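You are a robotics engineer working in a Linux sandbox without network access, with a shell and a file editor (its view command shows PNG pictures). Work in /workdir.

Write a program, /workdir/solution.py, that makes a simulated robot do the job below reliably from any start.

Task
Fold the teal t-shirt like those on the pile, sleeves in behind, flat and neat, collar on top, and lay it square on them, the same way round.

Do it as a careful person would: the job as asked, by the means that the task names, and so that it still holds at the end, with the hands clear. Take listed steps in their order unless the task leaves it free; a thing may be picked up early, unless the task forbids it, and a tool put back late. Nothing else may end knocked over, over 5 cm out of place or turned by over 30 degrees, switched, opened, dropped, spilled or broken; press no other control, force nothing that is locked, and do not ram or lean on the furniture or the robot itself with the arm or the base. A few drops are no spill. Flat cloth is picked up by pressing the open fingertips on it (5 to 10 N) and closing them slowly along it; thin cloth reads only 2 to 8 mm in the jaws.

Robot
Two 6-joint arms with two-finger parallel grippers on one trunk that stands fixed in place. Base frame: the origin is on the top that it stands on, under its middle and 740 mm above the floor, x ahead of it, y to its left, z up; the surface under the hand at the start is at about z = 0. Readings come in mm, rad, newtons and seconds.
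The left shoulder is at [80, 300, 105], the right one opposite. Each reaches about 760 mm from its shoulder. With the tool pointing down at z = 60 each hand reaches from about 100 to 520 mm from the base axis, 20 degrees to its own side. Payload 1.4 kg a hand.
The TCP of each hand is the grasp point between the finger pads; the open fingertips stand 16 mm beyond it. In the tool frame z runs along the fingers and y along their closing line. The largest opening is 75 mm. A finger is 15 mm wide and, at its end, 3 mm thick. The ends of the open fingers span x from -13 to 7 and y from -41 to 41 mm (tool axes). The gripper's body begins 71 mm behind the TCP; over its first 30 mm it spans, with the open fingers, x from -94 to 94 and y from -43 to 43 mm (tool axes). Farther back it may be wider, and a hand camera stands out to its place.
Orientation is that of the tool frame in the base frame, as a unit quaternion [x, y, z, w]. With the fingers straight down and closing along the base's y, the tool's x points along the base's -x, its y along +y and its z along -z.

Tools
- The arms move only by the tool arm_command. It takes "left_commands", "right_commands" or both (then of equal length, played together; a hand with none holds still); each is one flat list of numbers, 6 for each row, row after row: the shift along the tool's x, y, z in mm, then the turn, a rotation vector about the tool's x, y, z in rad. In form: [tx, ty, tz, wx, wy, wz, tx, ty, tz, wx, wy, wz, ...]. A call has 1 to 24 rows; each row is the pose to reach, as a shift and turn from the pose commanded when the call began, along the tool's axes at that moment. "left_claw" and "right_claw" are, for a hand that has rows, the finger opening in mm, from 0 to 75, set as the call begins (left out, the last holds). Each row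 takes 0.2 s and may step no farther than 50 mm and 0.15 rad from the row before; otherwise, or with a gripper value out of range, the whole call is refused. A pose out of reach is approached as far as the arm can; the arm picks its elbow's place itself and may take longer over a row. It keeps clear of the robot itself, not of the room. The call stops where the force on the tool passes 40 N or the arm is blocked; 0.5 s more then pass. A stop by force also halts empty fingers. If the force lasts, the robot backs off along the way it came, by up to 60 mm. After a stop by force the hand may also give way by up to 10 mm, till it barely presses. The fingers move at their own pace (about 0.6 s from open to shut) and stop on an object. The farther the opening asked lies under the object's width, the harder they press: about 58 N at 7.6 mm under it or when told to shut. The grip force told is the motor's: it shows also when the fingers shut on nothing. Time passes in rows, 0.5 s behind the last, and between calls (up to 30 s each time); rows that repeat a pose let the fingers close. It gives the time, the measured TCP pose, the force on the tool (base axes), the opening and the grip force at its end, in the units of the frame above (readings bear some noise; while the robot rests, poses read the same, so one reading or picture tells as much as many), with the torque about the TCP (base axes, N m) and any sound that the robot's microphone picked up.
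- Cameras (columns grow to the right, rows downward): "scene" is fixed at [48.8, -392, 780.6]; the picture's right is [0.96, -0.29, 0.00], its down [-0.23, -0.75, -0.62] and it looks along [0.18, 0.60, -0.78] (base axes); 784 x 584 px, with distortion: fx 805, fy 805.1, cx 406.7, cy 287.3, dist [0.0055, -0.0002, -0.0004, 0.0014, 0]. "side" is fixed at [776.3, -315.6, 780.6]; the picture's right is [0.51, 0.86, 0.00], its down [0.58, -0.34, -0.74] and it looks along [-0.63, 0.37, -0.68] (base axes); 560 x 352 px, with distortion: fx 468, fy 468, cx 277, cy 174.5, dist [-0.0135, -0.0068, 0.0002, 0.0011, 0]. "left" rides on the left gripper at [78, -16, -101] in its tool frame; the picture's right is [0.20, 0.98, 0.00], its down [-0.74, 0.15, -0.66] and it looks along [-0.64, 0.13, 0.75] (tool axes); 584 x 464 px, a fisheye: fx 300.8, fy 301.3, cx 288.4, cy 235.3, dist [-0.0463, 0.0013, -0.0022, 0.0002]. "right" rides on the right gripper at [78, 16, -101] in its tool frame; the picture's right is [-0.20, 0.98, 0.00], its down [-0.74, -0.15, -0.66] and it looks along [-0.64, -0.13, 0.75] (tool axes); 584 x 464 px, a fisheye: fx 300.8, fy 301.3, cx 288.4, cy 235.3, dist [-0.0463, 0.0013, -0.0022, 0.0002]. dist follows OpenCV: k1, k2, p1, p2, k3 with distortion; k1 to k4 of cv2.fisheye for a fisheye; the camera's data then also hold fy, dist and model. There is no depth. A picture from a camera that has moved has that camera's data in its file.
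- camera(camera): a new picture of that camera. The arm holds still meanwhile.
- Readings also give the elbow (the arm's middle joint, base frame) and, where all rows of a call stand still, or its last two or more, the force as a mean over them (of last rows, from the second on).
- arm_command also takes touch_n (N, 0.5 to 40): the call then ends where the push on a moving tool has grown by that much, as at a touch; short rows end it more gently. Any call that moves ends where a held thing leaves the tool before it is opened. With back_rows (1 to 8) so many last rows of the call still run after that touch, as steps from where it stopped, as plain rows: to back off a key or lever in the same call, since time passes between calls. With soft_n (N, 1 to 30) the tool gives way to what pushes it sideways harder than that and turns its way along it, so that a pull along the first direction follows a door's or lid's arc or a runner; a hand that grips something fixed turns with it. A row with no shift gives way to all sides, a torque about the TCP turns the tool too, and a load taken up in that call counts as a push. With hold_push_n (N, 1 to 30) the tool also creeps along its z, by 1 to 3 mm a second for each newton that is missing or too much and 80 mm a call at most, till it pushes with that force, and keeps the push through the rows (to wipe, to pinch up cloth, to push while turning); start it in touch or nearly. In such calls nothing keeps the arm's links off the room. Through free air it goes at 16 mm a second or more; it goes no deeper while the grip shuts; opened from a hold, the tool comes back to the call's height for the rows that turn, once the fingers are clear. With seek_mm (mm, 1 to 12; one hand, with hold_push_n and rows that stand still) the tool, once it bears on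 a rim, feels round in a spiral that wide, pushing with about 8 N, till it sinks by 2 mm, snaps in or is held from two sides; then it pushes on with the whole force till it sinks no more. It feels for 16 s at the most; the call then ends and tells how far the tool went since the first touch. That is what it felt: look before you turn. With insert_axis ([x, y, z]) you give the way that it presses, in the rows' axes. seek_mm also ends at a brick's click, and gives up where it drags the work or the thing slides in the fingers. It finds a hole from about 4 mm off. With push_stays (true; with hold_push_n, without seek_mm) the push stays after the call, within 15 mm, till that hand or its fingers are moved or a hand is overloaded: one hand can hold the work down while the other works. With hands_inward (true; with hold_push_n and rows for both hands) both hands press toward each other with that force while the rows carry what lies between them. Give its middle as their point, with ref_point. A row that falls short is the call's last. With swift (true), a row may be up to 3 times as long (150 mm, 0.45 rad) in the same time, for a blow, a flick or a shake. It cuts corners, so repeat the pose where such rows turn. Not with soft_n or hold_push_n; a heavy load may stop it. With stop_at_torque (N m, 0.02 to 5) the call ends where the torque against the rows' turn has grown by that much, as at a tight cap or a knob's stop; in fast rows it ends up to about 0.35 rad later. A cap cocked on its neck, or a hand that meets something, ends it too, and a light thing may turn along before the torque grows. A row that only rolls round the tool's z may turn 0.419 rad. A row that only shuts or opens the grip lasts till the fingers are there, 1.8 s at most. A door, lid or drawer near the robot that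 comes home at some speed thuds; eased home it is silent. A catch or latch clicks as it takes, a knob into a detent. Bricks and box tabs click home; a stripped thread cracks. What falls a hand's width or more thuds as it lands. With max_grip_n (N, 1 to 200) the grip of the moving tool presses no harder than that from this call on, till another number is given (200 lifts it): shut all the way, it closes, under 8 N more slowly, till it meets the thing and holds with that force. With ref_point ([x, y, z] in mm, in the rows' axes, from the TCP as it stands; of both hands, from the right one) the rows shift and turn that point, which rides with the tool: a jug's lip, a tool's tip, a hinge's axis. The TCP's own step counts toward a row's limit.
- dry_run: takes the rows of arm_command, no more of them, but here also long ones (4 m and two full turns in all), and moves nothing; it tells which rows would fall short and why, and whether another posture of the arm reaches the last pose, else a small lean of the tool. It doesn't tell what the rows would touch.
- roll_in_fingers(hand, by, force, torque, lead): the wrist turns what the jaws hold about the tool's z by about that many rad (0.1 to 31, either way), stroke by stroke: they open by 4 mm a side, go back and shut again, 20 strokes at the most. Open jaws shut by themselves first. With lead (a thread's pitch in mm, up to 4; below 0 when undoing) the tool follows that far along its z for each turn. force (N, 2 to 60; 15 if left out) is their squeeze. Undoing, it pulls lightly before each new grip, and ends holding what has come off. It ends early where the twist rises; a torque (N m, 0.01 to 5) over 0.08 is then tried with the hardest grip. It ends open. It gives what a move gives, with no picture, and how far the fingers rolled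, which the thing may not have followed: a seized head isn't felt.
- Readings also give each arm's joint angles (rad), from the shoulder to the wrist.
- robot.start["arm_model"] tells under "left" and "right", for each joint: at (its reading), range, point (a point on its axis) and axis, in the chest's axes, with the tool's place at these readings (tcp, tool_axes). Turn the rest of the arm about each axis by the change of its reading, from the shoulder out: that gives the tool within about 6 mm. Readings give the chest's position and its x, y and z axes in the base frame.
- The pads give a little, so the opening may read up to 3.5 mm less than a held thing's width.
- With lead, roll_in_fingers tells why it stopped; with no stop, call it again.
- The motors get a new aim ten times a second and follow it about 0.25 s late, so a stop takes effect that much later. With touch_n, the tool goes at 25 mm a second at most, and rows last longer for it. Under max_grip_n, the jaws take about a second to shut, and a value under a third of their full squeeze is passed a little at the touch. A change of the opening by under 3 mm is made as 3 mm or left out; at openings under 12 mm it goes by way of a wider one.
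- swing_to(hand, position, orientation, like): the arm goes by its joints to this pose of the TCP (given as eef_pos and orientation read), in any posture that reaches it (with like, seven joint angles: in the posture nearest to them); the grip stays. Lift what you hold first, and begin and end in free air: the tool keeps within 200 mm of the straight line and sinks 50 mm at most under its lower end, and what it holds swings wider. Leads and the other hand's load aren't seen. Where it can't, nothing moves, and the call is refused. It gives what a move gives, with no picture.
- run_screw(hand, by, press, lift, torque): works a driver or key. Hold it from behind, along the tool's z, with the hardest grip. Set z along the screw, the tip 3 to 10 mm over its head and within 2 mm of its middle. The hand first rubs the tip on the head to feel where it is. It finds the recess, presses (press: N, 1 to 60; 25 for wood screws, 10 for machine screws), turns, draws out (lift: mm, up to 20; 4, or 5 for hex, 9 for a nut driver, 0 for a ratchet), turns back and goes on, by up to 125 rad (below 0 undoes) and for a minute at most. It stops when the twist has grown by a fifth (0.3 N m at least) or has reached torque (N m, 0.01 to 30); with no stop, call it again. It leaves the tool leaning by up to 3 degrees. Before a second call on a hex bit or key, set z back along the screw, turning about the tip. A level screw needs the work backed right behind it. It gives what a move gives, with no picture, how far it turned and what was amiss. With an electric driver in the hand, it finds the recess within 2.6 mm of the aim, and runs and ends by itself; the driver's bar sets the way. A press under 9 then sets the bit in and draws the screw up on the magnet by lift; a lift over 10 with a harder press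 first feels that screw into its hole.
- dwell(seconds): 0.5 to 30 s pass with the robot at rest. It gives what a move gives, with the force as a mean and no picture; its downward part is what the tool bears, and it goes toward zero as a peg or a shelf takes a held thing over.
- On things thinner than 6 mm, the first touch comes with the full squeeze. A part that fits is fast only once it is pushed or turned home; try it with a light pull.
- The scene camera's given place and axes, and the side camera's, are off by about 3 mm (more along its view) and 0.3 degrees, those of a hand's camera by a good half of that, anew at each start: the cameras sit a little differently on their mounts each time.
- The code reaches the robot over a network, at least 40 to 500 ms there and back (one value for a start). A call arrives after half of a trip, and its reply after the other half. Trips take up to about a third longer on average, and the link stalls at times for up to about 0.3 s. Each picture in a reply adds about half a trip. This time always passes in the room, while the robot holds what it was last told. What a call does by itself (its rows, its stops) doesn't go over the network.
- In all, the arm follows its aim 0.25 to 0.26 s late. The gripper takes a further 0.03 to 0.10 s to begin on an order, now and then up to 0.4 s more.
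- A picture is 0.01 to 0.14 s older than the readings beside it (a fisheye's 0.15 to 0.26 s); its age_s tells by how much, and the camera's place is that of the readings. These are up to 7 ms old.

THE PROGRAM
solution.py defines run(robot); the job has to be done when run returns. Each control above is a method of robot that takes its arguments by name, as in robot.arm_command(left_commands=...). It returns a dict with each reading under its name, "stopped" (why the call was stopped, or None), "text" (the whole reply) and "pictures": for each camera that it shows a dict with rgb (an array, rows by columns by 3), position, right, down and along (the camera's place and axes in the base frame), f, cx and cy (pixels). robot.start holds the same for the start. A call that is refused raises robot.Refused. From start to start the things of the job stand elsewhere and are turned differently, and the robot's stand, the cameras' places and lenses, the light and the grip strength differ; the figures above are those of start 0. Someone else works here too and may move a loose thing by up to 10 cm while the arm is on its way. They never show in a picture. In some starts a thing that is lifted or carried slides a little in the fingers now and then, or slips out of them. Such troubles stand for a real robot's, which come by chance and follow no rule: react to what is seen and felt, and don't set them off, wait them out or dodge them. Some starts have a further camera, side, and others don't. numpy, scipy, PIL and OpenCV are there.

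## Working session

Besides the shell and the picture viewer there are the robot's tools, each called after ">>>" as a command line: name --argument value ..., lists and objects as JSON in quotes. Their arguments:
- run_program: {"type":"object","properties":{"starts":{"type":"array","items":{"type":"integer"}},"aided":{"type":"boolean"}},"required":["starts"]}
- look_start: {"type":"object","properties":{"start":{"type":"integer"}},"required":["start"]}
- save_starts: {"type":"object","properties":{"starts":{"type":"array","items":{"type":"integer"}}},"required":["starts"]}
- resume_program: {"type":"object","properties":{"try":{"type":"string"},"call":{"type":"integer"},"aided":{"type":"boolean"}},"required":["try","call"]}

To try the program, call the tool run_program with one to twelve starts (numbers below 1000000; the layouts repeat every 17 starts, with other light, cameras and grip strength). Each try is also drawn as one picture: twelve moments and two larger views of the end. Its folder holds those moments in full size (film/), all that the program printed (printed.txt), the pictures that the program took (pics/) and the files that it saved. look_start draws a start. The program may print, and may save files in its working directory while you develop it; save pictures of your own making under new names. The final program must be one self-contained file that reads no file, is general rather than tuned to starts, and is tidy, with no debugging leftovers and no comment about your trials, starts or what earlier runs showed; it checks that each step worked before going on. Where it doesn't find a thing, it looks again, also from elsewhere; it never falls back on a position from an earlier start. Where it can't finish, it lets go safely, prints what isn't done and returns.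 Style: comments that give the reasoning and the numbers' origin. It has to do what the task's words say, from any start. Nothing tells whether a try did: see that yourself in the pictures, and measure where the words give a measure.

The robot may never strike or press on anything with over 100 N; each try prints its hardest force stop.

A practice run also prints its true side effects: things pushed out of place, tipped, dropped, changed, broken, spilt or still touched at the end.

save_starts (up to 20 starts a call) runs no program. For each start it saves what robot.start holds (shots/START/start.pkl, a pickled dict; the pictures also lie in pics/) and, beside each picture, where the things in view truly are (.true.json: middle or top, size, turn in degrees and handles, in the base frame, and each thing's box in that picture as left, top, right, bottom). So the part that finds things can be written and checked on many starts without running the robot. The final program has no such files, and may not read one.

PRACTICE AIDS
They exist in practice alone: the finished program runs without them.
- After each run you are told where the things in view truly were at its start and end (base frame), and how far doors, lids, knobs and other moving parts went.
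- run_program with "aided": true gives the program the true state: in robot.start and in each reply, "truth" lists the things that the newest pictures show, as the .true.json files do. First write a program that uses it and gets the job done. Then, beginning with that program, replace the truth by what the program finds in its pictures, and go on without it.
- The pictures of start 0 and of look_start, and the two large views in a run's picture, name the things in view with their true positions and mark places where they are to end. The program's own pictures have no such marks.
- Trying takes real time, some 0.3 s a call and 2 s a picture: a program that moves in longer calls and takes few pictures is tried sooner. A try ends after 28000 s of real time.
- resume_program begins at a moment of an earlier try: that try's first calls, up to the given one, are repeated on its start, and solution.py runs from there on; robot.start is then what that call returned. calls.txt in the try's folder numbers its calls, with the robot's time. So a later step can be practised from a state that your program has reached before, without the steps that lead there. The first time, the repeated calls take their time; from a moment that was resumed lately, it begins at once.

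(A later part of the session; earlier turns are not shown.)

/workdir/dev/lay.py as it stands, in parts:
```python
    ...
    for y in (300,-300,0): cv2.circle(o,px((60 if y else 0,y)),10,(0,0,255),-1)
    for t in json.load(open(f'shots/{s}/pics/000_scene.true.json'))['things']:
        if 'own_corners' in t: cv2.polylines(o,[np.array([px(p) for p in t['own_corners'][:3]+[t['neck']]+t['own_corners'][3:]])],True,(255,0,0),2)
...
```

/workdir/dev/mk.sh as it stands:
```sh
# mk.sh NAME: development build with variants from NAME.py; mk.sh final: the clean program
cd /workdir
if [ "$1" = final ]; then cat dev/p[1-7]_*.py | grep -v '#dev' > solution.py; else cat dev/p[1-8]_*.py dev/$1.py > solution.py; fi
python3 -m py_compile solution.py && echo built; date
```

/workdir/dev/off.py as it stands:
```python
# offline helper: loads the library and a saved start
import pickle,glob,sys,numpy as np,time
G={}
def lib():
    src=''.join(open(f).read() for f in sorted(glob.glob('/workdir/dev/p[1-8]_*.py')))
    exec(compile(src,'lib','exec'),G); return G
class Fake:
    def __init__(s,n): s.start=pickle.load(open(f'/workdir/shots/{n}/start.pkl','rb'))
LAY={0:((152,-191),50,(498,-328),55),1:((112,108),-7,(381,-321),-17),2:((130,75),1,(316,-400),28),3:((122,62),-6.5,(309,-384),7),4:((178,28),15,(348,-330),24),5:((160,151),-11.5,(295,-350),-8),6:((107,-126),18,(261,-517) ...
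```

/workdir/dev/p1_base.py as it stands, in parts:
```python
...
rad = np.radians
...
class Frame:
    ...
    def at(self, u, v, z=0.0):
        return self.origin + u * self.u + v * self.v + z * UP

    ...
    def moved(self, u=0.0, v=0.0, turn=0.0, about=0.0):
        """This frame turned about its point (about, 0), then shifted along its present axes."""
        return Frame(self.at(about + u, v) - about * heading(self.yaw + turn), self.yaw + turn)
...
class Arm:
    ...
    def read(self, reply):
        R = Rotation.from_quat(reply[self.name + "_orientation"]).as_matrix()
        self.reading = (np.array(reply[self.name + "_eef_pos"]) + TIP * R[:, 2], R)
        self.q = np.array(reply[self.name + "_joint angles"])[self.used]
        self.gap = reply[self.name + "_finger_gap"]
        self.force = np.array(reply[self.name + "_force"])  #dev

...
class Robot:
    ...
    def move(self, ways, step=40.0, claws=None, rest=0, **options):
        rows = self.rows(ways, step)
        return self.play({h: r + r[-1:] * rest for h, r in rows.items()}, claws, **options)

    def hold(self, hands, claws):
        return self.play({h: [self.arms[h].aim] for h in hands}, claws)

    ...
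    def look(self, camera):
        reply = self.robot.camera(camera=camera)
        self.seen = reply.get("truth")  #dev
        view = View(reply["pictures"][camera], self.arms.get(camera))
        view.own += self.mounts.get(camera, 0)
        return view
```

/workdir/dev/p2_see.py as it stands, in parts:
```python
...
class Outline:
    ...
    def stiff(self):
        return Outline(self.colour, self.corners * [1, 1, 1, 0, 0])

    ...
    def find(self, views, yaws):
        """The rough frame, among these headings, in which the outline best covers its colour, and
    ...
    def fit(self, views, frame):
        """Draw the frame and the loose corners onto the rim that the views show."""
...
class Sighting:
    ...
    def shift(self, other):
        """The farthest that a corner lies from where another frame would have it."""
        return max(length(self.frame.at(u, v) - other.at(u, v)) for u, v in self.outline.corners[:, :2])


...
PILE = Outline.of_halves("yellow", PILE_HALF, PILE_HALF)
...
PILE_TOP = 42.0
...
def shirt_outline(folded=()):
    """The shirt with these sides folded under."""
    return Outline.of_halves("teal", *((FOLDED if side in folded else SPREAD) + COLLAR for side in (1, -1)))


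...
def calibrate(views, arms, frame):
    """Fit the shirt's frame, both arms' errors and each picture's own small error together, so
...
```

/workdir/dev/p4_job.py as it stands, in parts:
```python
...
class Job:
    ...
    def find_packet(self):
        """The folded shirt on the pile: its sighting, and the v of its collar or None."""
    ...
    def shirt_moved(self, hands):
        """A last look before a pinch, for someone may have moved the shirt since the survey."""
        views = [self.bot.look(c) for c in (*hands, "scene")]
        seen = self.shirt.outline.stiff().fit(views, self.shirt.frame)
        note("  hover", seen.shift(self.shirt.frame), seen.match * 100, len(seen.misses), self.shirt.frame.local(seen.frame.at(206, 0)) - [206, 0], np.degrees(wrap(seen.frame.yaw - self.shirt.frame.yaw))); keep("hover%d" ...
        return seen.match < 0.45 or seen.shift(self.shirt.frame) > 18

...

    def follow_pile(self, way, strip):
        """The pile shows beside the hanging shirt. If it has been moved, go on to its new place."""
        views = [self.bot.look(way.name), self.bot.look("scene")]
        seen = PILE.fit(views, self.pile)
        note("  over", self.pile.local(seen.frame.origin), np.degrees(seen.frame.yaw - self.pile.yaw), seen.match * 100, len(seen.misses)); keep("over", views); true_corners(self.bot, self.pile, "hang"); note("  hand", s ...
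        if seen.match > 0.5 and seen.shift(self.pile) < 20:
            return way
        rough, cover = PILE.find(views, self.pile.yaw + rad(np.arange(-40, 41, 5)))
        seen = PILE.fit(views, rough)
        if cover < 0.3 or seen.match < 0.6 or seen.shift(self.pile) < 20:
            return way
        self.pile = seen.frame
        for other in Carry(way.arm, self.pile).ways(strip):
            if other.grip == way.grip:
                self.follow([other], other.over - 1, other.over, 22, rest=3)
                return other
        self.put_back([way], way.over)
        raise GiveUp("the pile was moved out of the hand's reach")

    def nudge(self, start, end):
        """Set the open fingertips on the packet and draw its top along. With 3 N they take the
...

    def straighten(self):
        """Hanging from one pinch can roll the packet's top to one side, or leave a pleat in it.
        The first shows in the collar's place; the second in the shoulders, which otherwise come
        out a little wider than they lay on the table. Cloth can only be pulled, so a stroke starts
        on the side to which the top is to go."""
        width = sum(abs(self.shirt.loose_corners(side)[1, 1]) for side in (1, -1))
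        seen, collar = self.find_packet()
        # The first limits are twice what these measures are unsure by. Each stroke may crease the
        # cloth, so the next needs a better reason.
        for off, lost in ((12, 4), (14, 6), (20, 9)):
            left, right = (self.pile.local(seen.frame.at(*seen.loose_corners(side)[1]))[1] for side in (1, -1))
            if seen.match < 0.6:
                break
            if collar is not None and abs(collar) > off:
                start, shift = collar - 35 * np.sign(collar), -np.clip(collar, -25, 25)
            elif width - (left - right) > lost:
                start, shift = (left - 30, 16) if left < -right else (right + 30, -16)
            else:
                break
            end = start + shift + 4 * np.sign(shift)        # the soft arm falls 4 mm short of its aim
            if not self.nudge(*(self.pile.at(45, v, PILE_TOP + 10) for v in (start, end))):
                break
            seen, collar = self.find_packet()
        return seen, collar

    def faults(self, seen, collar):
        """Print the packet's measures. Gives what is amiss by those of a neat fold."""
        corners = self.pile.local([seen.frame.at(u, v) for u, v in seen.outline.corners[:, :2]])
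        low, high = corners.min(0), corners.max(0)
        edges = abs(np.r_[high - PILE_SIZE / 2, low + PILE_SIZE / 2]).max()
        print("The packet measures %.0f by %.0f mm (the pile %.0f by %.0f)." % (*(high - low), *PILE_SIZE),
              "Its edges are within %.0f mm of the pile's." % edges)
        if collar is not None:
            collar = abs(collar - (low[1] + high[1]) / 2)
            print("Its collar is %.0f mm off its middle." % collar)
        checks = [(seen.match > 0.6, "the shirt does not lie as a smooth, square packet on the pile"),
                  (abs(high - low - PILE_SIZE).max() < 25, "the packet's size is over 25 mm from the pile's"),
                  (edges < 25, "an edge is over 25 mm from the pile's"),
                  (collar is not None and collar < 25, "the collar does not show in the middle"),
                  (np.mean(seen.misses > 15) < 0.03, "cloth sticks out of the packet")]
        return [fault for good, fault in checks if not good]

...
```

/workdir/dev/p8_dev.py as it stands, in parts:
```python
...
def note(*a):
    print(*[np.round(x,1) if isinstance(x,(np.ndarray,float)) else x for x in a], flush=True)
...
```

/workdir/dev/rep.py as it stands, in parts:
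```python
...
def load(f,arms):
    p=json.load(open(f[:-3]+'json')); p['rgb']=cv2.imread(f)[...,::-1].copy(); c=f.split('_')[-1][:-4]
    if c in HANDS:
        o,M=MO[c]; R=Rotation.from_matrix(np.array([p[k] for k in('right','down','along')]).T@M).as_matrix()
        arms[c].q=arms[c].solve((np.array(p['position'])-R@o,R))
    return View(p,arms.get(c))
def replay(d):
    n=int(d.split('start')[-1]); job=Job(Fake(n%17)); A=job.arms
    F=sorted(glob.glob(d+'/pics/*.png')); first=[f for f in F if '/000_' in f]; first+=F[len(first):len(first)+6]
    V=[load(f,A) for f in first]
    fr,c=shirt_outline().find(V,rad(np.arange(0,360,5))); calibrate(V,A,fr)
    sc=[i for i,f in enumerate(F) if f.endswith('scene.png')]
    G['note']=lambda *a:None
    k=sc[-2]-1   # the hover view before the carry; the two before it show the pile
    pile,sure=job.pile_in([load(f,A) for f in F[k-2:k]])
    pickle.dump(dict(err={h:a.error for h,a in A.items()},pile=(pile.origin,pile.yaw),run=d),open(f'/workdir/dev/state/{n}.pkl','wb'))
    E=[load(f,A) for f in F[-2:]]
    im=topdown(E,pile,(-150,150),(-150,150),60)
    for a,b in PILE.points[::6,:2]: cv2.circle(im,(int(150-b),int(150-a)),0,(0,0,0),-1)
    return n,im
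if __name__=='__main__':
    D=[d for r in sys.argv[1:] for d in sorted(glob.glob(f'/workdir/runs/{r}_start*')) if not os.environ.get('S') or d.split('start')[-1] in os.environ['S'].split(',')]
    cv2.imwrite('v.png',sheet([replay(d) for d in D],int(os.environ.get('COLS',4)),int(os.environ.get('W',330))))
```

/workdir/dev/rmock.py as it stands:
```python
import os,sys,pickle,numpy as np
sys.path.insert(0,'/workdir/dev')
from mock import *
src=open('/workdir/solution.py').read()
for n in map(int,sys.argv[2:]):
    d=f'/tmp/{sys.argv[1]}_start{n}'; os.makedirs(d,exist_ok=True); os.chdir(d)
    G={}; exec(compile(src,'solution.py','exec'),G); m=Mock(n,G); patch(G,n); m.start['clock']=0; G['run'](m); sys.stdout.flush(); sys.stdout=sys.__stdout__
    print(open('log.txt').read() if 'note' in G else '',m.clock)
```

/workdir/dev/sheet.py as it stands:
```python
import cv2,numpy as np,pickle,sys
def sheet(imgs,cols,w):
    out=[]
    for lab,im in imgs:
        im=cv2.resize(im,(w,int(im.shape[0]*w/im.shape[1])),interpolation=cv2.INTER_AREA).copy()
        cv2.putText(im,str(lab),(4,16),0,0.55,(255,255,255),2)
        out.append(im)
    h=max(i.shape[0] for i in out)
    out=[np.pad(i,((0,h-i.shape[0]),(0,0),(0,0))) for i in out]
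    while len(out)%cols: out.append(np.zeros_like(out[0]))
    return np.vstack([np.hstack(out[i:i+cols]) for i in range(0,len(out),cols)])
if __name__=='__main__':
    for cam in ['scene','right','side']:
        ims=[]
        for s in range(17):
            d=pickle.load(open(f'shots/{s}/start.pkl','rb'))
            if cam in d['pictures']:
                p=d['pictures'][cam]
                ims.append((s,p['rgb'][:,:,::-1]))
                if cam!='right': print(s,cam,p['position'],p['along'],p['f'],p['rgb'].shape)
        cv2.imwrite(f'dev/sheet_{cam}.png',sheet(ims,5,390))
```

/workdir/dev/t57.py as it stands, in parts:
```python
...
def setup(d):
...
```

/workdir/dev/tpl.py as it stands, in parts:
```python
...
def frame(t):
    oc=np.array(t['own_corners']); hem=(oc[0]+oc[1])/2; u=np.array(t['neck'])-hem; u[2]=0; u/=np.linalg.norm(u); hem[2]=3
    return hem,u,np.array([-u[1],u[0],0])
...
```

```bash
cd /workdir/dev; cat > t61.py <<'E'
# the last look before a pinch: with and without the scene camera
from rep import *
from multiprocessing import Pool
def one(d):
  try:
    n=int(d.split('start')[-1]); job=Job(Fake(n%17)); A=job.arms
    F=sorted(glob.glob(d+'/pics/*.png')); first=[f for f in F if '/000_' in f]; first+=F[len(first):len(first)+6]
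    V=[load(f,A) for f in first]
    G['note']=lambda *a:None
    fr,c=shirt_outline().find(V,rad(np.arange(0,360,5))); shirt=shirt_outline().fit(V,calibrate(V,A,fr))
    own=[v.own for f,v in zip(first,V) if '/000_scene' in f][0]
    sc=[i for i,f in enumerate(F) if f.endswith('scene.png')][1:]
    if len(sc)!=4: return []
    out=[]
    for k in range(3):
        if k:
            S=[load(f,A) for f in F[sc[k-1]+1:sc[k-1]+3]]; best=[]
            for folded in ([[1],[-1]] if k==1 else [[1,-1]]):
                rough,cover=shirt_outline(folded).find(S,shirt.frame.yaw+rad(np.arange(-40,41,5))); s=shirt_outline(folded).fit(S,rough); best.append((s.match*cover,s))
            shirt=max(best,key=lambda b:b[0])[1]
        H=[load(f,A) for f in F[sc[k]-(2 if k<2 else 1):sc[k]+1]]; H[-1].own+=own
        r=[n,n%17,k]
        for vs in (H,H[:-1],H[-1:]):
            s=shirt.outline.stiff().fit(vs,shirt.frame); r+=[s.match,len(s.misses),s.shift(shirt.frame)]
        out.append(r)
    return out
  except Exception as e: print(d,repr(e)); return []
D=[d for r in sys.argv[1:] for d in sorted(glob.glob(f'/workdir/runs/{r}_start*'))]
with Pool(2) as p: R=np.array([x for r in p.map(one,D) for x in r])
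np.save('t61.npy',R)
for step in range(3):
  M=R[R[:,2]==step]; print('step',step,len(M))
  for nm,k in (('both',3),('hand',6),('scene',9)):
    print('  ',nm,'match',np.percentile(M[:,k],[0,5,50]).round(2),'n',np.percentile(M[:,k+1],[0,5,50]),'shift',np.percentile(M[:,k+2],[50,90,98,100]).round())
for r in R[(R[:,8]>14)|(R[:,6]<0.6)|(R[:,5]>14)]: print(*['%g'%round(x,2) for x in r])
E
timeout 570 python3 t61.py 044 059 060 061 063
```

```text
step 0 60
   both match [0.66 0.76 0.89] n [1100.   1181.25 1346.5 ] shift [2. 4. 6. 6.]
   hand match [0.6  0.75 0.9 ] n [717.  729.7 879. ] shift [ 4.  9. 16. 27.]
   scene match [0.62 0.72 0.91] n [375.   392.65 464.  ] shift [1. 2. 3. 3.]
step 1 60
   both match [0.71 0.77 0.86] n [1151.  1267.4 1460. ] shift [ 6. 11. 14. 16.]
   hand match [0.65 0.72 0.88] n [ 849.    877.25 1020.5 ] shift [ 6. 12. 16. 21.]
   scene match [0.6  0.71 0.87] n [302.  339.8 443. ] shift [ 5.  8. 13. 17.]
step 2 60
   both match [0.59 0.68 0.8 ] n [666.   832.05 946.5 ] shift [ 6. 13. 16. 16.]
   hand match [0.67 0.7  0.83] n [416.  449.6 519. ] shift [ 6. 12. 16. 16.]
   scene match [0.38 0.63 0.79] n [121.  302.4 424. ] shift [ 7. 13. 19. 23.]
20405 5 0 0.7 1229 1.98 0.78 842 17.77 0.91 403 1.15
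20415 15 0 0.66 1484 3.31 0.6 948 26.9 0.79 560 1.65
20415 15 1 0.8 1511 16.13 0.81 1031 20.71 0.86 478 6.32
20415 15 2 0.74 1018 2.39 0.75 559 15.71 0.96 459 2.12
34054 3 1 0.85 1349 14.86 0.86 896 15.99 0.82 453 5.53
34144 8 1 0.82 1537 9.12 0.83 1039 14.97 0.75 498 3.44
23994 7 2 0.81 927 15.6 0.82 534 16.27 0.77 393 13.65
24147 7 2 0.59 1043 16.05 0.84 514 12.95 0.38 529 23.48
24191 0 2 0.73 971 15.13 0.83 472 14.61 0.64 499 7.26
```

```bash
cd /workdir/dev; python3 - <<'E'
s=open('p4_job.py').read()
a=s[s.index('    def follow_pile(self'):s.index('        seen = PILE.fit(views, self.pile)\n        note("  over"')]
b='''    def follow_pile(self, way, strip):
        """The pile shows beside the hanging shirt. If it has been moved, go on to its new place.
        Only the hand's camera is asked, as the fixed ones see the pile at too flat an angle."""
        views = [self.bot.look(way.name)]
'''
s=s.replace(a,b)
a=s[s.index('    def straighten(self'):s.index('    def faults(self')]
b='''    def straighten(self):
        """Hanging from one pinch can roll the packet's top to one side, which shows in the collar's
        place. Cloth can only be pulled, so a stroke starts on the side to which the top is to go."""
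        seen, collar = self.find_packet()
        # 12 mm is twice what the collar's place is unsure by. Each stroke may crease the cloth,
        # so the next needs a better reason.
        for limit in (12, 14, 20):
            if seen.match < 0.6 or collar is None or abs(collar) <= limit:
                break
            side = -np.sign(collar)
            start = collar + 35 * side
            end = start + side * (min(abs(collar), 25) + 4)     # the soft arm falls 4 mm short of its aim
            if not self.nudge(*(self.pile.at(45, v, PILE_TOP + 10) for v in (start, end))):
                break
            seen, collar = self.find_packet()
        return seen, collar

'''
s=s.replace(a,b)
s=s.replace("seen.shift(self.shirt.frame) > 18","seen.shift(self.shirt.frame) > 20     # its fit is good to 15 mm")
open('p4_job.py','w').write(s)
E
grep -n "shift(self.shirt.frame) > 20" p4_job.py
cat > t62.py <<'E'
# follow_pile's search with a wrong prior
from t57 import *
rng=np.random.default_rng(0); R=[]
for d in sorted(glob.glob('/workdir/runs/063_start*'))+sorted(glob.glob('/workdir/runs/059_start*')):
    n,job,pile,OV,HV,fs,_,_=setup(d); views=OV[:1]; o=[]
    for k in range(3):
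        a=rng.uniform(0,6.3); r=rng.uniform(30,100); old=pile.moved(r*np.cos(a),r*np.sin(a),rad(rng.uniform(-20,20)))
        seen=PILE.fit(views,old)
        if seen.match>0.5 and seen.shift(old)<20: o.append('MISSED'); continue
        rough,cover=PILE.find(views,old.yaw+rad(np.arange(-40,41,5))); seen=PILE.fit(views,rough)
        o.append('c%.2f m%.2f err%3.0f'%(cover,seen.match,seen.shift(pile)))
    print(n,' | '.join(o))
E
python3 t62.py
```

```text
128:        return seen.match < 0.45 or seen.shift(self.shirt.frame) > 20     # its fit is good to 15 mm
51000 c0.56 m1.00 err  2 | c0.56 m1.00 err  2 | c0.57 m1.00 err  2
51001 c0.49 m0.95 err  4 | c0.49 m0.95 err  4 | c0.47 m0.95 err  4
51002 c0.77 m1.00 err  2 | c0.77 m1.00 err  2 | c0.78 m1.00 err  2
51003 c0.64 m1.00 err  4 | c0.64 m1.00 err  4 | c0.66 m1.00 err  4
51004 c0.80 m1.00 err  5 | c0.79 m1.00 err  5 | c0.78 m1.00 err  5
51005 c0.52 m1.00 err  7 | c0.51 m1.00 err  7 | c0.50 m1.00 err  7
51006 c0.78 m1.00 err  2 | c0.77 m1.00 err  2 | c0.76 m1.00 err  2
51007 c0.59 m1.00 err  5 | c0.56 m1.00 err  5 | c0.59 m1.00 err  5
51008 c0.71 m1.00 err  2 | c0.71 m1.00 err  2 | c0.71 m1.00 err  2
51009 c0.74 m1.00 err  2 | c0.72 m1.00 err  2 | c0.73 m1.00 err  2
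51010 c0.65 m1.00 err  6 | c0.64 m1.00 err  6 | c0.65 m1.00 err  6
51011 c0.69 m1.00 err  3 | c0.72 m1.00 err  3 | c0.73 m1.00 err  3
34018 c0.51 m1.00 err  3 | c0.50 m1.00 err  3 | c0.50 m1.00 err  3
34036 c0.55 m1.00 err  3 | c0.53 m1.00 err  3 | c0.55 m1.00 err  3
34054 c0.65 m1.00 err  3 | c0.62 m1.00 err  3 | c0.62 m1.00 err  3
34072 c0.77 m1.00 err  6 | c0.78 m1.00 err  6 | c0.79 m1.00 err  6
34090 c0.72 m1.00 err  3 | c0.71 m1.00 err  3 | c0.71 m1.00 err  3
34108 c0.73 m1.00 err  5 | c0.72 m1.00 err  5 | c0.72 m1.00 err  5
34126 c0.35 m1.00 err  6 | c0.35 m1.00 err  6 | c0.36 m1.00 err  6
34144 c0.74 m1.00 err  3 | c0.70 m1.00 err  3 | c0.73 m1.00 err  3
34162 c0.71 m1.00 err  2 | c0.74 m1.00 err  2 | c0.74 m1.00 err  2
34198 c0.84 m1.00 err  2 | c0.79 m1.00 err  2 | c0.82 m1.00 err  2
34252 c0.52 m1.00 err  8 | c0.52 m1.00 err  8 | c0.53 m1.00 err  8
34270 c0.77 m1.00 err  4 | c0.80 m1.00 err  4 | c0.77 m1.00 err  4
```

```bash
cd /workdir/dev; sed -i 's/if cover < 0.3 or seen.match < 0.6 or seen.shift(self.pile) < 20:/if cover < 0.2 or seen.match < 0.6 or seen.shift(self.pile) < 20:/' p4_job.py; cat p8_dev.py | sed -n 1,20p; sed -n 39,80p p8_dev.py
cat > e40.py <<'E'
ASIDE=0
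def vary(n):
    kind=(n//17)%10
    note('variant',kind)
    if kind in (0,1,2):      # the pile is believed elsewhere
        old=Job.find_pile; off=[(60,50,10),(-50,-60,-12),(-30,80,0)][kind]
        def find_pile(self,guess):
            old(self,guess)
            if len(self.folded)==2: self.pile=self.pile.moved(off[0],off[1],rad(off[2])); note('faked pile')
        Job.find_pile=find_pile
    if kind==3:              # the shirt is believed elsewhere, once at each step
        old=Job.survey; done=set()
        def survey(self,frame,states):
            old(self,frame,states)
            if len(self.folded) not in done:
                done.add(len(self.folded)); self.shirt.frame=self.shirt.frame.moved(-20,30,rad(4),about=217); note('faked shirt')
        Job.survey=survey
    if kind in (4,5):        # a grip is lost early in a lift
        old=Job.follow; done=[]
        def follow(self,plan,first,last,step=32,rest=0):
            if not done and first==1 and len(self.folded)==(0 if kind==4 else 2):
                done.append(1); old(self,plan,1,3,step); h=plan[0].name
                self.bot.hold([h],{h:30}); self.bot.move({w.name:w.poses[3:5] for w in plan},step); self.bot.hold([h],{h:0}); note('faked slip',plan[0].arm.gap)
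                return old(self,plan,5,last,step,rest)
            return old(self,plan,first,last,step,rest)
        Job.follow=follow
E
sh mk.sh e40; python3 - <<'E'
for kind,L in ((0,12),(1,3),(2,10),(3,14),(4,9),(5,2)):
    n=(3100+kind)*17+L; print(n,(n//17)%10,n%17)
E
```

```text
import os, pickle, time
LOG=[]
def note(*a):
    print(*[np.round(x,1) if isinstance(x,(np.ndarray,float)) else x for x in a], flush=True)
def variant():
    return int(os.getcwd().split('start')[-1].split('_')[0])
def keep(name,views): pickle.dump([(v.picture,v.camera()) for v in views],open(name+'.pkl','wb'))
def true_corners(bot,f,tag="own"):
    T={t['name']:t for t in (bot.seen or [])}; t=T.get('teal t-shirt'); y=T.get('folded yellow t-shirt')
    if t: note('   '+tag,f.local(np.array(t['own_corners'])).round().astype(int).tolist(),'z',[int(c[2]) for c in t['own_corners']],'neck',f.local(np.array(t['neck'])).round().astype(int),'top',t['top_z'],'pile',f.local(y['centre']).round() if y else '', t.get('size'), f.local(t['centre']).round() if 'centre' in t else '')
def picture(name,views,f,u,v,z,seen=None):
    im=topdown(views,f,u,v,z)
    if seen is not None:
        for a,b in PILE.points[::6,:2]: cv2.circle(im,(int(v[1]-b),int(u[1]-a)),0,(0,0,0),-1)
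    cv2.imwrite(name+'.png',im)
def begin(robot):
    import sys; sys.stdout=open('log.txt','w')
    if 'vary' in globals(): vary(variant())
built
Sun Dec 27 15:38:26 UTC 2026
52712 0 12
52720 1 3
52744 2 10
52765 3 14
52777 4 9
52787 5 2
```

>>> run_program --starts '[52712,52720,52744,52765,52777,52787]' --aided false

```text
start 52712: the program ran to its end; ended at 140 s after 73 calls; force stops 0; side effects: none; picture: runs/064_start52712/film.png
truly, at the start (base frame, mm): teal t-shirt middle [280.0, -7.0, 2.0], its own corners (two of the hem, then the upper outer ends) [[13.0, -108.0, 2.0], [290.0, -292.0, 2.0], [553.0, -51.0, 3.0], [133.0, 228.0, 3.0]], the middle of its top edge [392.0, 162.0, 2.0], 100% lying open; folded yellow t-shirt middle [421.0, -280.0, 31.0], turned -24.0 degrees; folded red t-shirt middle [431.0, -273.0, 10.0], turned -27.0 degrees; starch tin middle [177.0, 559.0, 159.0], turned -45.0 degrees
truly, at the end (base frame, mm): teal t-shirt middle [421.0, -292.0, 56.0], its own corners (two of the hem, then the upper outer ends) [[435.0, -232.0, 49.0], [440.0, -237.0, 52.0], [449.0, -232.0, 63.0], [482.0, -256.0, 56.0]], the middle of its top edge [461.0, -179.0, 43.0], 27% lying open; folded yellow t-shirt middle [421.0, -281.0, 31.0], turned -24.0 degrees; folded red t-shirt middle [431.0, -273.0, 10.0], turned -27.0 degrees; starch tin middle [177.0, 559.0, 159.0], turned -45.0 degrees

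start 52720: the program ran to its end; ended at 146 s after 67 calls; force stops 0; side effects: none; picture: runs/064_start52720/film.png
truly, at the start (base frame, mm): teal t-shirt middle [352.0, 36.0, 2.0], its own corners (two of the hem, then the upper outer ends) [[141.0, 228.0, 2.0], [103.0, -103.0, 2.0], [437.0, -227.0, 3.0], [494.0, 274.0, 3.0]], the middle of its top edge [554.0, 13.0, 2.0], 100% lying open; folded yellow t-shirt middle [309.0, -384.0, 31.0], turned -83.0 degrees; folded red t-shirt middle [322.0, -386.0, 10.0], turned -85.0 degrees; starch tin middle [620.0, 470.0, 159.0], turned -90.0 degrees; button tin middle [620.0, -510.0, 146.0], turned -90.0 degrees; soap tin middle [620.0, 600.0, 139.0], turned -90.0 degrees
truly, at the end (base frame, mm): teal t-shirt middle [300.0, -383.0, 59.0], its own corners (two of the hem, then the upper outer ends) [[343.0, -378.0, 48.0], [359.0, -375.0, 50.0], [349.0, -325.0, 46.0], [372.0, -391.0, 54.0]], the middle of its top edge [425.0, -362.0, 39.0], 27% lying open; folded yellow t-shirt middle [309.0, -384.0, 31.0], turned -83.0 degrees; folded red t-shirt middle [322.0, -386.0, 10.0], turned -85.0 degrees; starch tin middle [620.0, 470.0, 159.0], turned -90.0 degrees; button tin middle [620.0, -510.0, 146.0], turned -90.0 degrees; soap tin middle [620.0, 600.0, 139.0], turned -90.0 degrees

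start 52744: the program ran to its end; ended at 126 s after 67 calls; force stops 0; side effects: none; picture: runs/064_start52744/film.png
truly, at the start (base frame, mm): teal t-shirt middle [335.0, 29.0, 2.0], its own corners (two of the hem, then the upper outer ends) [[75.0, 146.0, 2.0], [141.0, -180.0, 2.0], [498.0, -195.0, 3.0], [397.0, 299.0, 3.0]], the middle of its top edge [534.0, 70.0, 2.0], 100% lying open; folded yellow t-shirt middle [287.0, -400.0, 31.0], turned -118.0 degrees; folded red t-shirt middle [291.0, -407.0, 10.0], turned -120.0 degrees; starch tin middle [620.0, 470.0, 159.0], turned -90.0 degrees; button tin middle [620.0, -510.0, 146.0], turned -90.0 degrees; soap tin middle [620.0, 600.0, 139.0], turned -90.0 degrees
truly, at the end (base frame, mm): teal t-shirt middle [280.0, -389.0, 58.0], its own corners (two of the hem, then the upper outer ends) [[341.0, -414.0, 46.0], [351.0, -414.0, 51.0], [354.0, -363.0, 57.0], [319.0, -448.0, 56.0]], the middle of its top edge [392.0, -428.0, 43.0], 26% lying open; folded yellow t-shirt middle [287.0, -400.0, 31.0], turned -118.0 degrees; folded red t-shirt middle [291.0, -407.0, 10.0], turned -120.0 degrees; starch tin middle [620.0, 470.0, 159.0], turned -90.0 degrees; button tin middle [620.0, -510.0, 146.0], turned -90.0 degrees; soap tin middle [620.0, 600.0, 139.0], turned -90.0 degrees

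start 52765: the program ran to its end; ended at 178 s after 94 calls; force stops 0; side effects: none; picture: runs/064_start52765/film.png
truly, at the start (base frame, mm): teal t-shirt middle [392.0, 85.0, 2.0], its own corners (two of the hem, then the upper outer ends) [[231.0, 321.0, 2.0], [117.0, 8.0, 2.0], [413.0, -191.0, 3.0], [586.0, 283.0, 3.0]], the middle of its top edge [582.0, 16.0, 2.0], 100% lying open; folded yellow t-shirt middle [318.0, -377.0, 31.0], turned -98.0 degrees; folded red t-shirt middle [326.0, -393.0, 10.0], turned -100.0 degrees; button tin middle [670.0, -460.0, 146.0], turned -90.0 degrees; starch tin middle [670.0, 520.0, 159.0], turned -90.0 degrees; soap tin middle [670.0, 650.0, 139.0], turned -90.0 degrees
truly, at the end (base frame, mm): teal t-shirt middle [319.0, -373.0, 57.0], its own corners (two of the hem, then the upper outer ends) [[373.0, -370.0, 47.0], [384.0, -377.0, 47.0], [382.0, -321.0, 48.0], [374.0, -424.0, 56.0]], the middle of its top edge [436.0, -394.0, 36.0], 26% lying open; folded yellow t-shirt middle [318.0, -377.0, 31.0], turned -98.0 degrees; folded red t-shirt middle [326.0, -393.0, 10.0], turned -100.0 degrees; button tin middle [670.0, -460.0, 146.0], turned -90.0 degrees; starch tin middle [670.0, 520.0, 159.0], turned -90.0 degrees

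start 52777: the program ran to its end; ended at 67 s after 45 calls; force stops 0; side effects: none; picture: runs/064_start52777/film.png
truly, at the start (base frame, mm): teal t-shirt middle [377.0, 86.0, 2.0], its own corners (two of the hem, then the upper outer ends) [[105.0, 173.0, 2.0], [208.0, -144.0, 2.0], [563.0, -119.0, 3.0], [408.0, 361.0, 3.0]], the middle of its top edge [570.0, 148.0, 2.0], 100% lying open; folded yellow t-shirt middle [365.0, -392.0, 31.0], turned -100.0 degrees; folded red t-shirt middle [373.0, -406.0, 10.0], turned -102.0 degrees; button tin middle [620.0, -460.0, 146.0], turned -90.0 degrees; starch tin middle [620.0, 520.0, 159.0], turned -90.0 degrees; soap tin middle [620.0, 650.0, 139.0], turned -90.0 degrees
truly, at the end (base frame, mm): teal t-shirt middle [404.0, 133.0, 9.0], its own corners (two of the hem, then the upper outer ends) [[135.0, 130.0, 2.0], [381.0, -39.0, 11.0], [531.0, 151.0, 1.0], [420.0, 343.0, 2.0]], the middle of its top edge [571.0, 147.0, 4.0], 62% lying open; folded yellow t-shirt middle [365.0, -392.0, 31.0], turned -100.0 degrees; folded red t-shirt middle [373.0, -406.0, 10.0], turned -102.0 degrees; button tin middle [620.0, -460.0, 146.0], turned -90.0 degrees; starch tin middle [620.0, 520.0, 159.0], turned -90.0 degrees

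start 52787: the program ran to its end; ended at 198 s after 98 calls; force stops 0; side effects: none; picture: runs/064_start52787/film.png
truly, at the start (base frame, mm): teal t-shirt middle [361.0, 81.0, 2.0], its own corners (two of the hem, then the upper outer ends) [[126.0, 242.0, 2.0], [133.0, -91.0, 2.0], [481.0, -168.0, 3.0], [470.0, 336.0, 3.0]], the middle of its top edge [564.0, 86.0, 2.0], 100% lying open; folded yellow t-shirt middle [316.0, -400.0, 31.0], turned -62.0 degrees; folded red t-shirt middle [328.0, -405.0, 10.0], turned -64.0 degrees; button tin middle [670.0, -460.0, 146.0], turned -90.0 degrees; starch tin middle [670.0, 520.0, 159.0], turned -90.0 degrees; soap tin middle [670.0, 650.0, 139.0], turned -90.0 degrees
truly, at the end (base frame, mm): teal t-shirt middle [318.0, -403.0, 55.0], its own corners (two of the hem, then the upper outer ends) [[300.0, -373.0, 49.0], [329.0, -395.0, 46.0], [399.0, -346.0, 43.0], [416.0, -341.0, 48.0]], the middle of its top edge [441.0, -353.0, 22.0], 30% lying open; folded yellow t-shirt middle [316.0, -400.0, 31.0], turned -62.0 degrees; folded red t-shirt middle [328.0, -405.0, 10.0], turned -64.0 degrees; button tin middle [670.0, -460.0, 146.0], turned -90.0 degrees; starch tin middle [670.0, 520.0, 159.0], turned -90.0 degrees
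```

```bash
cd /workdir/dev; for n in 52712 52720 52744 52765 52777 52787; do echo == $n; grep -v '^  plans\|^ plan\|^   grip\|^   shut\|^   down\|^  pile' ../runs/064_start$n/log.txt | cut -c1-170; done; ls ../runs/064_start52777 ../runs/064_start52787; python3 - <<'E'
import cv2,glob,os
from sheet import sheet
it=[]
for n in (52712,52720,52744,52765,52787):
    it.append((n,cv2.imread(f'/workdir/runs/064_start{n}/end.png')))
for n in (52777,52787):
    for f in sorted(glob.glob(f'/workdir/runs/064_start{n}/a*.png')): it.append(('%d %s'%(n,os.path.basename(f)),cv2.resize(cv2.imread(f),(300,300))))
cv2.imwrite('v.png',sheet(it,4,330))
E
```

```text
== 52712
variant 0
shirt (154, -198, 56.4 deg) 86.974075 93.2
side -1 [ 0. -0.] 0.0 [72.5 92. ] 16.6
  hover 0.6 89.1 1331 [0.5 0.1] 0.0
  survey [-1] (167, -208, 56.1 deg) 89.05545 89.7 [array([-60., -87.])]
  survey [] (88, -159, 55.6 deg) 41.899277 37.2 []
side 1 [0. 0.] 0.0 [75.9 87.8] 48.7
  hover 5.1 86.6 1505 [2.4 0.9] 0.7
  survey [-1, 1] (153, -203, 55.9 deg) 84.29936 85.5 [array([-66., -92.]), array([68., 83.])]
  survey [-1] (155, -201, 55.6 deg) 16.285225 54.1 [array([-66., -88.])]
faked pile
aside 0
carry (152, -202, 55.2 deg) 87.4
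  hover 7.3 81.4 838 [ 6.7 -0.6] -0.3
  over [-49.9 -29.1] 18.5 32.6 448
  hand [114.   4.] 273.0
PACKET 0 u -122 120 shoulder -86 96 near -91 75 match 83 out 0 123.0 seam 13.0
  stroke 45 -22.0 -39.0 -17.0 [ 43. -25.] 52.0 [-4.1  1.8  1.5]
PACKET 1 u -122 118 shoulder -88 92 near -92 77 match 83 out 0 136.5 seam 8.0
The packet measures 241 by 184 mm (the pile 229 by 189). Its edges are within 8 mm of the pile's.
Its collar is 8 mm off its middle.
The shirt lies folded on the pile.
== 52720
variant 1
shirt (120, 62, -6.3 deg) 88.40305 94.1
side -1 [ -0. -60.] 0.0 [72.5 88. ] 16.5
  hover 2.1 91.3 1659 [-1.  -0.5] 0.2
  survey [-1] (117, -12, -5.5 deg) 88.62208 91.8 [array([-70., -92.])]
  survey [] (116, -11, -5.4 deg) 43.46257 62.2 []
side 1 [-0.  0.] 0.0 [69.  84.6] 52.9
  hover 4.2 87.5 1389 [-1.9  0.7] -0.7
  survey [-1, 1] (117, -7, -4.8 deg) 83.375626 87.9 [array([-66., -92.]), array([67., 85.])]
  survey [-1] (124, -86, 1.9 deg) 14.711859 52.2 [array([-64.])]
faked pile
aside 0
carry (117, -6, -5.3 deg) 99.4
  hover 2.2 77.2 1060 [0.3 1. ] -0.3
  over [34.6 74. ] 11.5 100.0 432
  hand [115.  -5.] 276.5
PACKET 0 u -113 119 shoulder -81 93 near -82 72 match 85 out 0 142.9 seam 1.0
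The packet measures 232 by 175 mm (the pile 229 by 189). Its edges are within 13 mm of the pile's.
Its collar is 5 mm off its middle.
The shirt lies folded on the pile.
== 52744
variant 2
shirt (108, -16, 11.4 deg) 81.60235 92.0
side -1 [-0.  0.] 0.0 [72.5 92. ] 15.0
  hover 1.6 91.8 1268 [-0.8  1.3] 0.0
  survey [-1] (114, -32, 11.5 deg) 85.910645 90.9 [array([-61., -89.])]
  survey [] (94, 57, 11.1 deg) 37.48132 40.2 []
side 1 [0. 0.] 0.0 [75.1 86.5] 45.9
  hover 4.6 88.1 1514 [ 1.1 -1.8] -0.5
  survey [-1, 1] (109, -17, 11.3 deg) 80.04684 86.5 [array([-66., -90.]), array([69., 84.])]
  survey [-1] (110, -22, 11.8 deg) 18.533768 55.4 [array([-62., -89.])]
faked pile
aside 0
carry (109, -16, 10.8 deg) 83.4
  hover 3.0 81.0 993 [-0.5 -0.1] -0.6
  over [  6.6 -64.7] 45.6 48.9 180
  hand [114.   0.] 275.3
PACKET 0 u -117 109 shoulder -73 104 near -78 71 match 81 out 0 122.4 seam 10.0
The packet measures 226 by 182 mm (the pile 229 by 189). Its edges are within 16 mm of the pile's.
Its collar is 3 mm off its middle.
The shirt lies folded on the pile.
== 52765
variant 3
shirt (173, 160, -20.1 deg) 86.28163 95.0
side -1 [   0. -120.] 5.0 [72.5 88. ] 15.6
  hover 1.6 94.1 1333 [-0.8 -0.1] 0.2
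  survey [-1] (127, 21, -15.0 deg) 85.30048 89.0 [array([-66., -89.])]
  survey [] (126, 22, -15.1 deg) 38.248463 55.7 []
faked shirt
side 1 [-0.  0.] 0.0 [72.  86.9] 51.1
  hover 54.4 87.3 1344 [ 21.7 -31.5] -3.5
  survey [-1] (128, 23, -15.4 deg) 87.10266 90.4 [array([-67., -87.])]
side 1 [0. 0.] 0.0 [71.3 87.9] 64.7
  hover 4.2 78.8 1353 [ 2.6 -1.5] 0.4
  survey [-1, 1] (129, 22, -12.7 deg) 81.763756 87.3 [array([-65., -90.]), array([66., 86.])]
  survey [-1] (129, 20, -13.0 deg) 15.21906 59.0 [array([-64., -87.])]
faked shirt
aside 0
carry (113, 41, -9.0 deg) 103.4
  hover 57.9 76.5 797 [ 27.3 -30.8] -4.3
  survey [-1, 1] (128, 22, -13.0 deg) 80.95765 88.1 [array([-65., -89.]), array([66., 86.])]
aside 0
carry (128, 22, -13.2 deg) 125.9
  hover 9.9 77.2 890 [9.6 0.7] -0.2
  over [0.  0.6] 1.2 100.0 331
  hand [116.   2.] 277.0
PACKET 0 u -113 114 shoulder -79 96 near -70 80 match 73 out 0 160.4 seam 16.0
  stroke 45 -19.0 -39.0 -20.0 [ 40. -34.] 49.0 [-1.1  2.7  1.5]
PACKET 1 u -113 116 shoulder -86 88 near -71 82 match 75 out 0 175.3 seam -4.0
The packet measures 229 by 174 mm (the pile 229 by 189). Its edges are within 9 mm of the pile's.
Its collar is 5 mm off its middle.
The shirt lies folded on the pile.
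== 52777
variant 4
shirt (161, 14, 17.8 deg) 76.438614 88.6
side -1 [ -0. -30.] 5.0 [72.5 88. ] 14.7
  hover 1.6 77.6 1205 [0.5 0.9] -0.1
faked slip 0.0
  survey [] (183, 74, 33.4 deg) 17.008327 23.6 []
  survey [] (173, 69, 31.1 deg) 7.2840853 14.4 []
  survey [] (167, 78, 24.4 deg) 8.560368 14.1 []
Not done: the shirt is not folded and not on the pile (the shirt no longer lies flat enough to be folded)
== 52787
variant 5
shirt (129, 75, 1.4 deg) 85.974106 95.0
side -1 [ -0. -90.] 15.0 [72.5 88. ] 18.5
  hover 2.1 93.8 1424 [-0.   1.9] -0.1
  survey [-1] (144, -78, 14.9 deg) 86.65131 90.1 [array([-64., -83.])]
  survey [] (144, -78, 14.8 deg) 39.74923 58.6 []
side 1 [-0.  0.] 0.0 [73.3 90.7] 55.2
  hover 5.2 82.5 1484 [ 1.  -2.5] 0.7
  survey [-1, 1] (142, -68, 15.2 deg) 81.9308 83.5 [array([-67., -85.]), array([67., 86.])]
  survey [-1] (188, -149, 22.7 deg) 14.143234 54.6 [array([-50.])]
aside 0
carry (142, -68, 15.3 deg) 101.7
  hover 2.6 77.0 1058 [-2.3 -0.8] 0.1
faked slip 0.0
  survey [-1, 1] (110, -75, 15.0 deg) 68.15038 75.3 [array([-66., -87.]), array([64., 93.])]
aside 0
carry (111, -76, 15.5 deg) 146.2
  hover 2.1 63.6 971 [-2.   0.5] 0.0
  over [3.5 2.7] -0.4 100.0 526
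  hand [115.  10.] 276.6
PACKET 0 u -124 122 shoulder -104 87 near -73 66 match 84 out 0 181.6 seam None
PACKET 1 u -124 122 shoulder -104 88 near -73 64 match 83 out 0 188.5 seam None
PACKET 2 u -124 123 shoulder -103 88 near -76 64 match 81 out 0 195.2 seam None
The packet measures 247 by 191 mm (the pile 229 by 189). Its edges are within 10 mm of the pile's.
Not done: the collar does not show in the middle
../runs/064_start52777:
a-1.pkl
a-1.png
calls.txt
film
film.png
first.pkl
hover0.pkl
log.txt
pics
printed.txt
solution.py

../runs/064_start52787:
a0.pkl
a0.png
a1.pkl
a1.png
calls.txt
end.png
end0.pkl
end0.png
end1.pkl
end1.png
end2.pkl
end2.png
film
film.png
first.pkl
hover0.pkl
hover1.pkl
hover2.pkl
log.txt
over.pkl
pics
printed.txt
solution.py
```

View /workdir/dev/v.png

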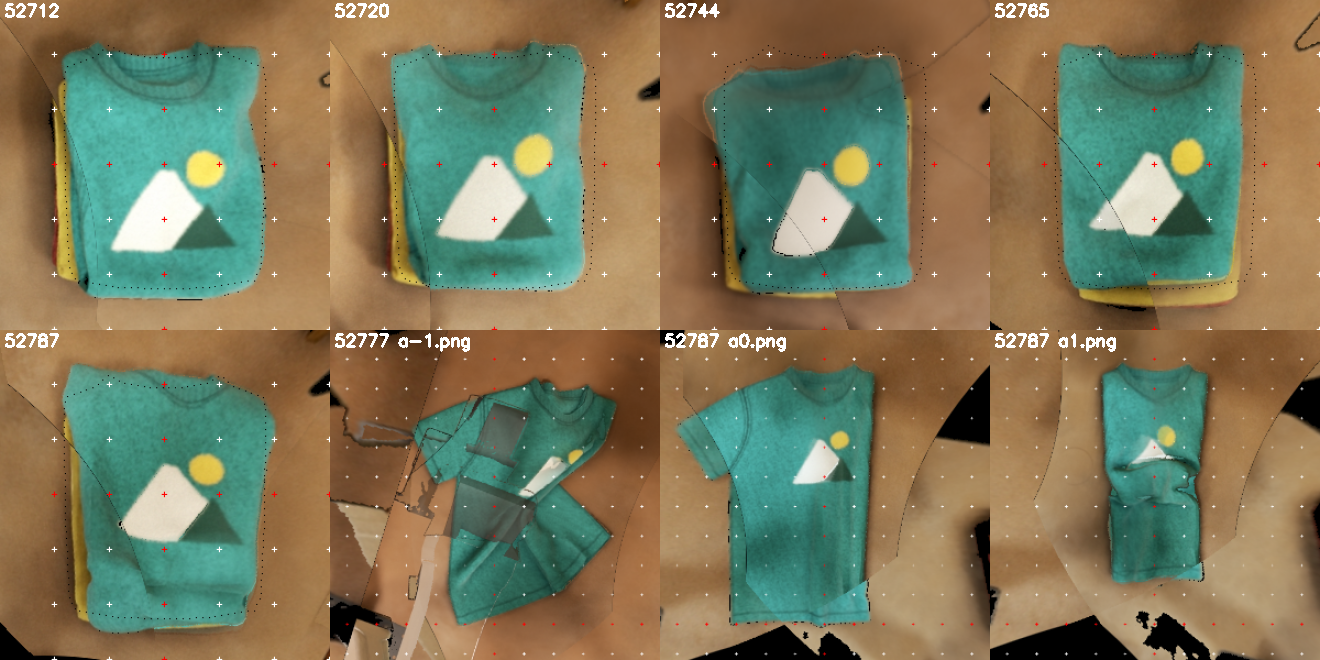

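```bash
cd /workdir/dev; sh mk.sh final; timeout 500 python3 rmock.py x 12 2>&1 | tail -3; grep -n 'note(\|keep(\|ASIDE\|#dev' ../solution.py; awk 'length>120' ../solution.py | wc -l; python3 -m pyflakes ../solution.py 2>&1 | head; cp ../solution.py old/final_065.py
```

```text
built
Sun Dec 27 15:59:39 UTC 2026
The packet measures 232 by 180 mm (the pile 229 by 189). Its edges are within 4 mm of the pile's.
Not done: the collar does not show in the middle
 85.89999999999998
0
python3.13: No module named pyflakes
```

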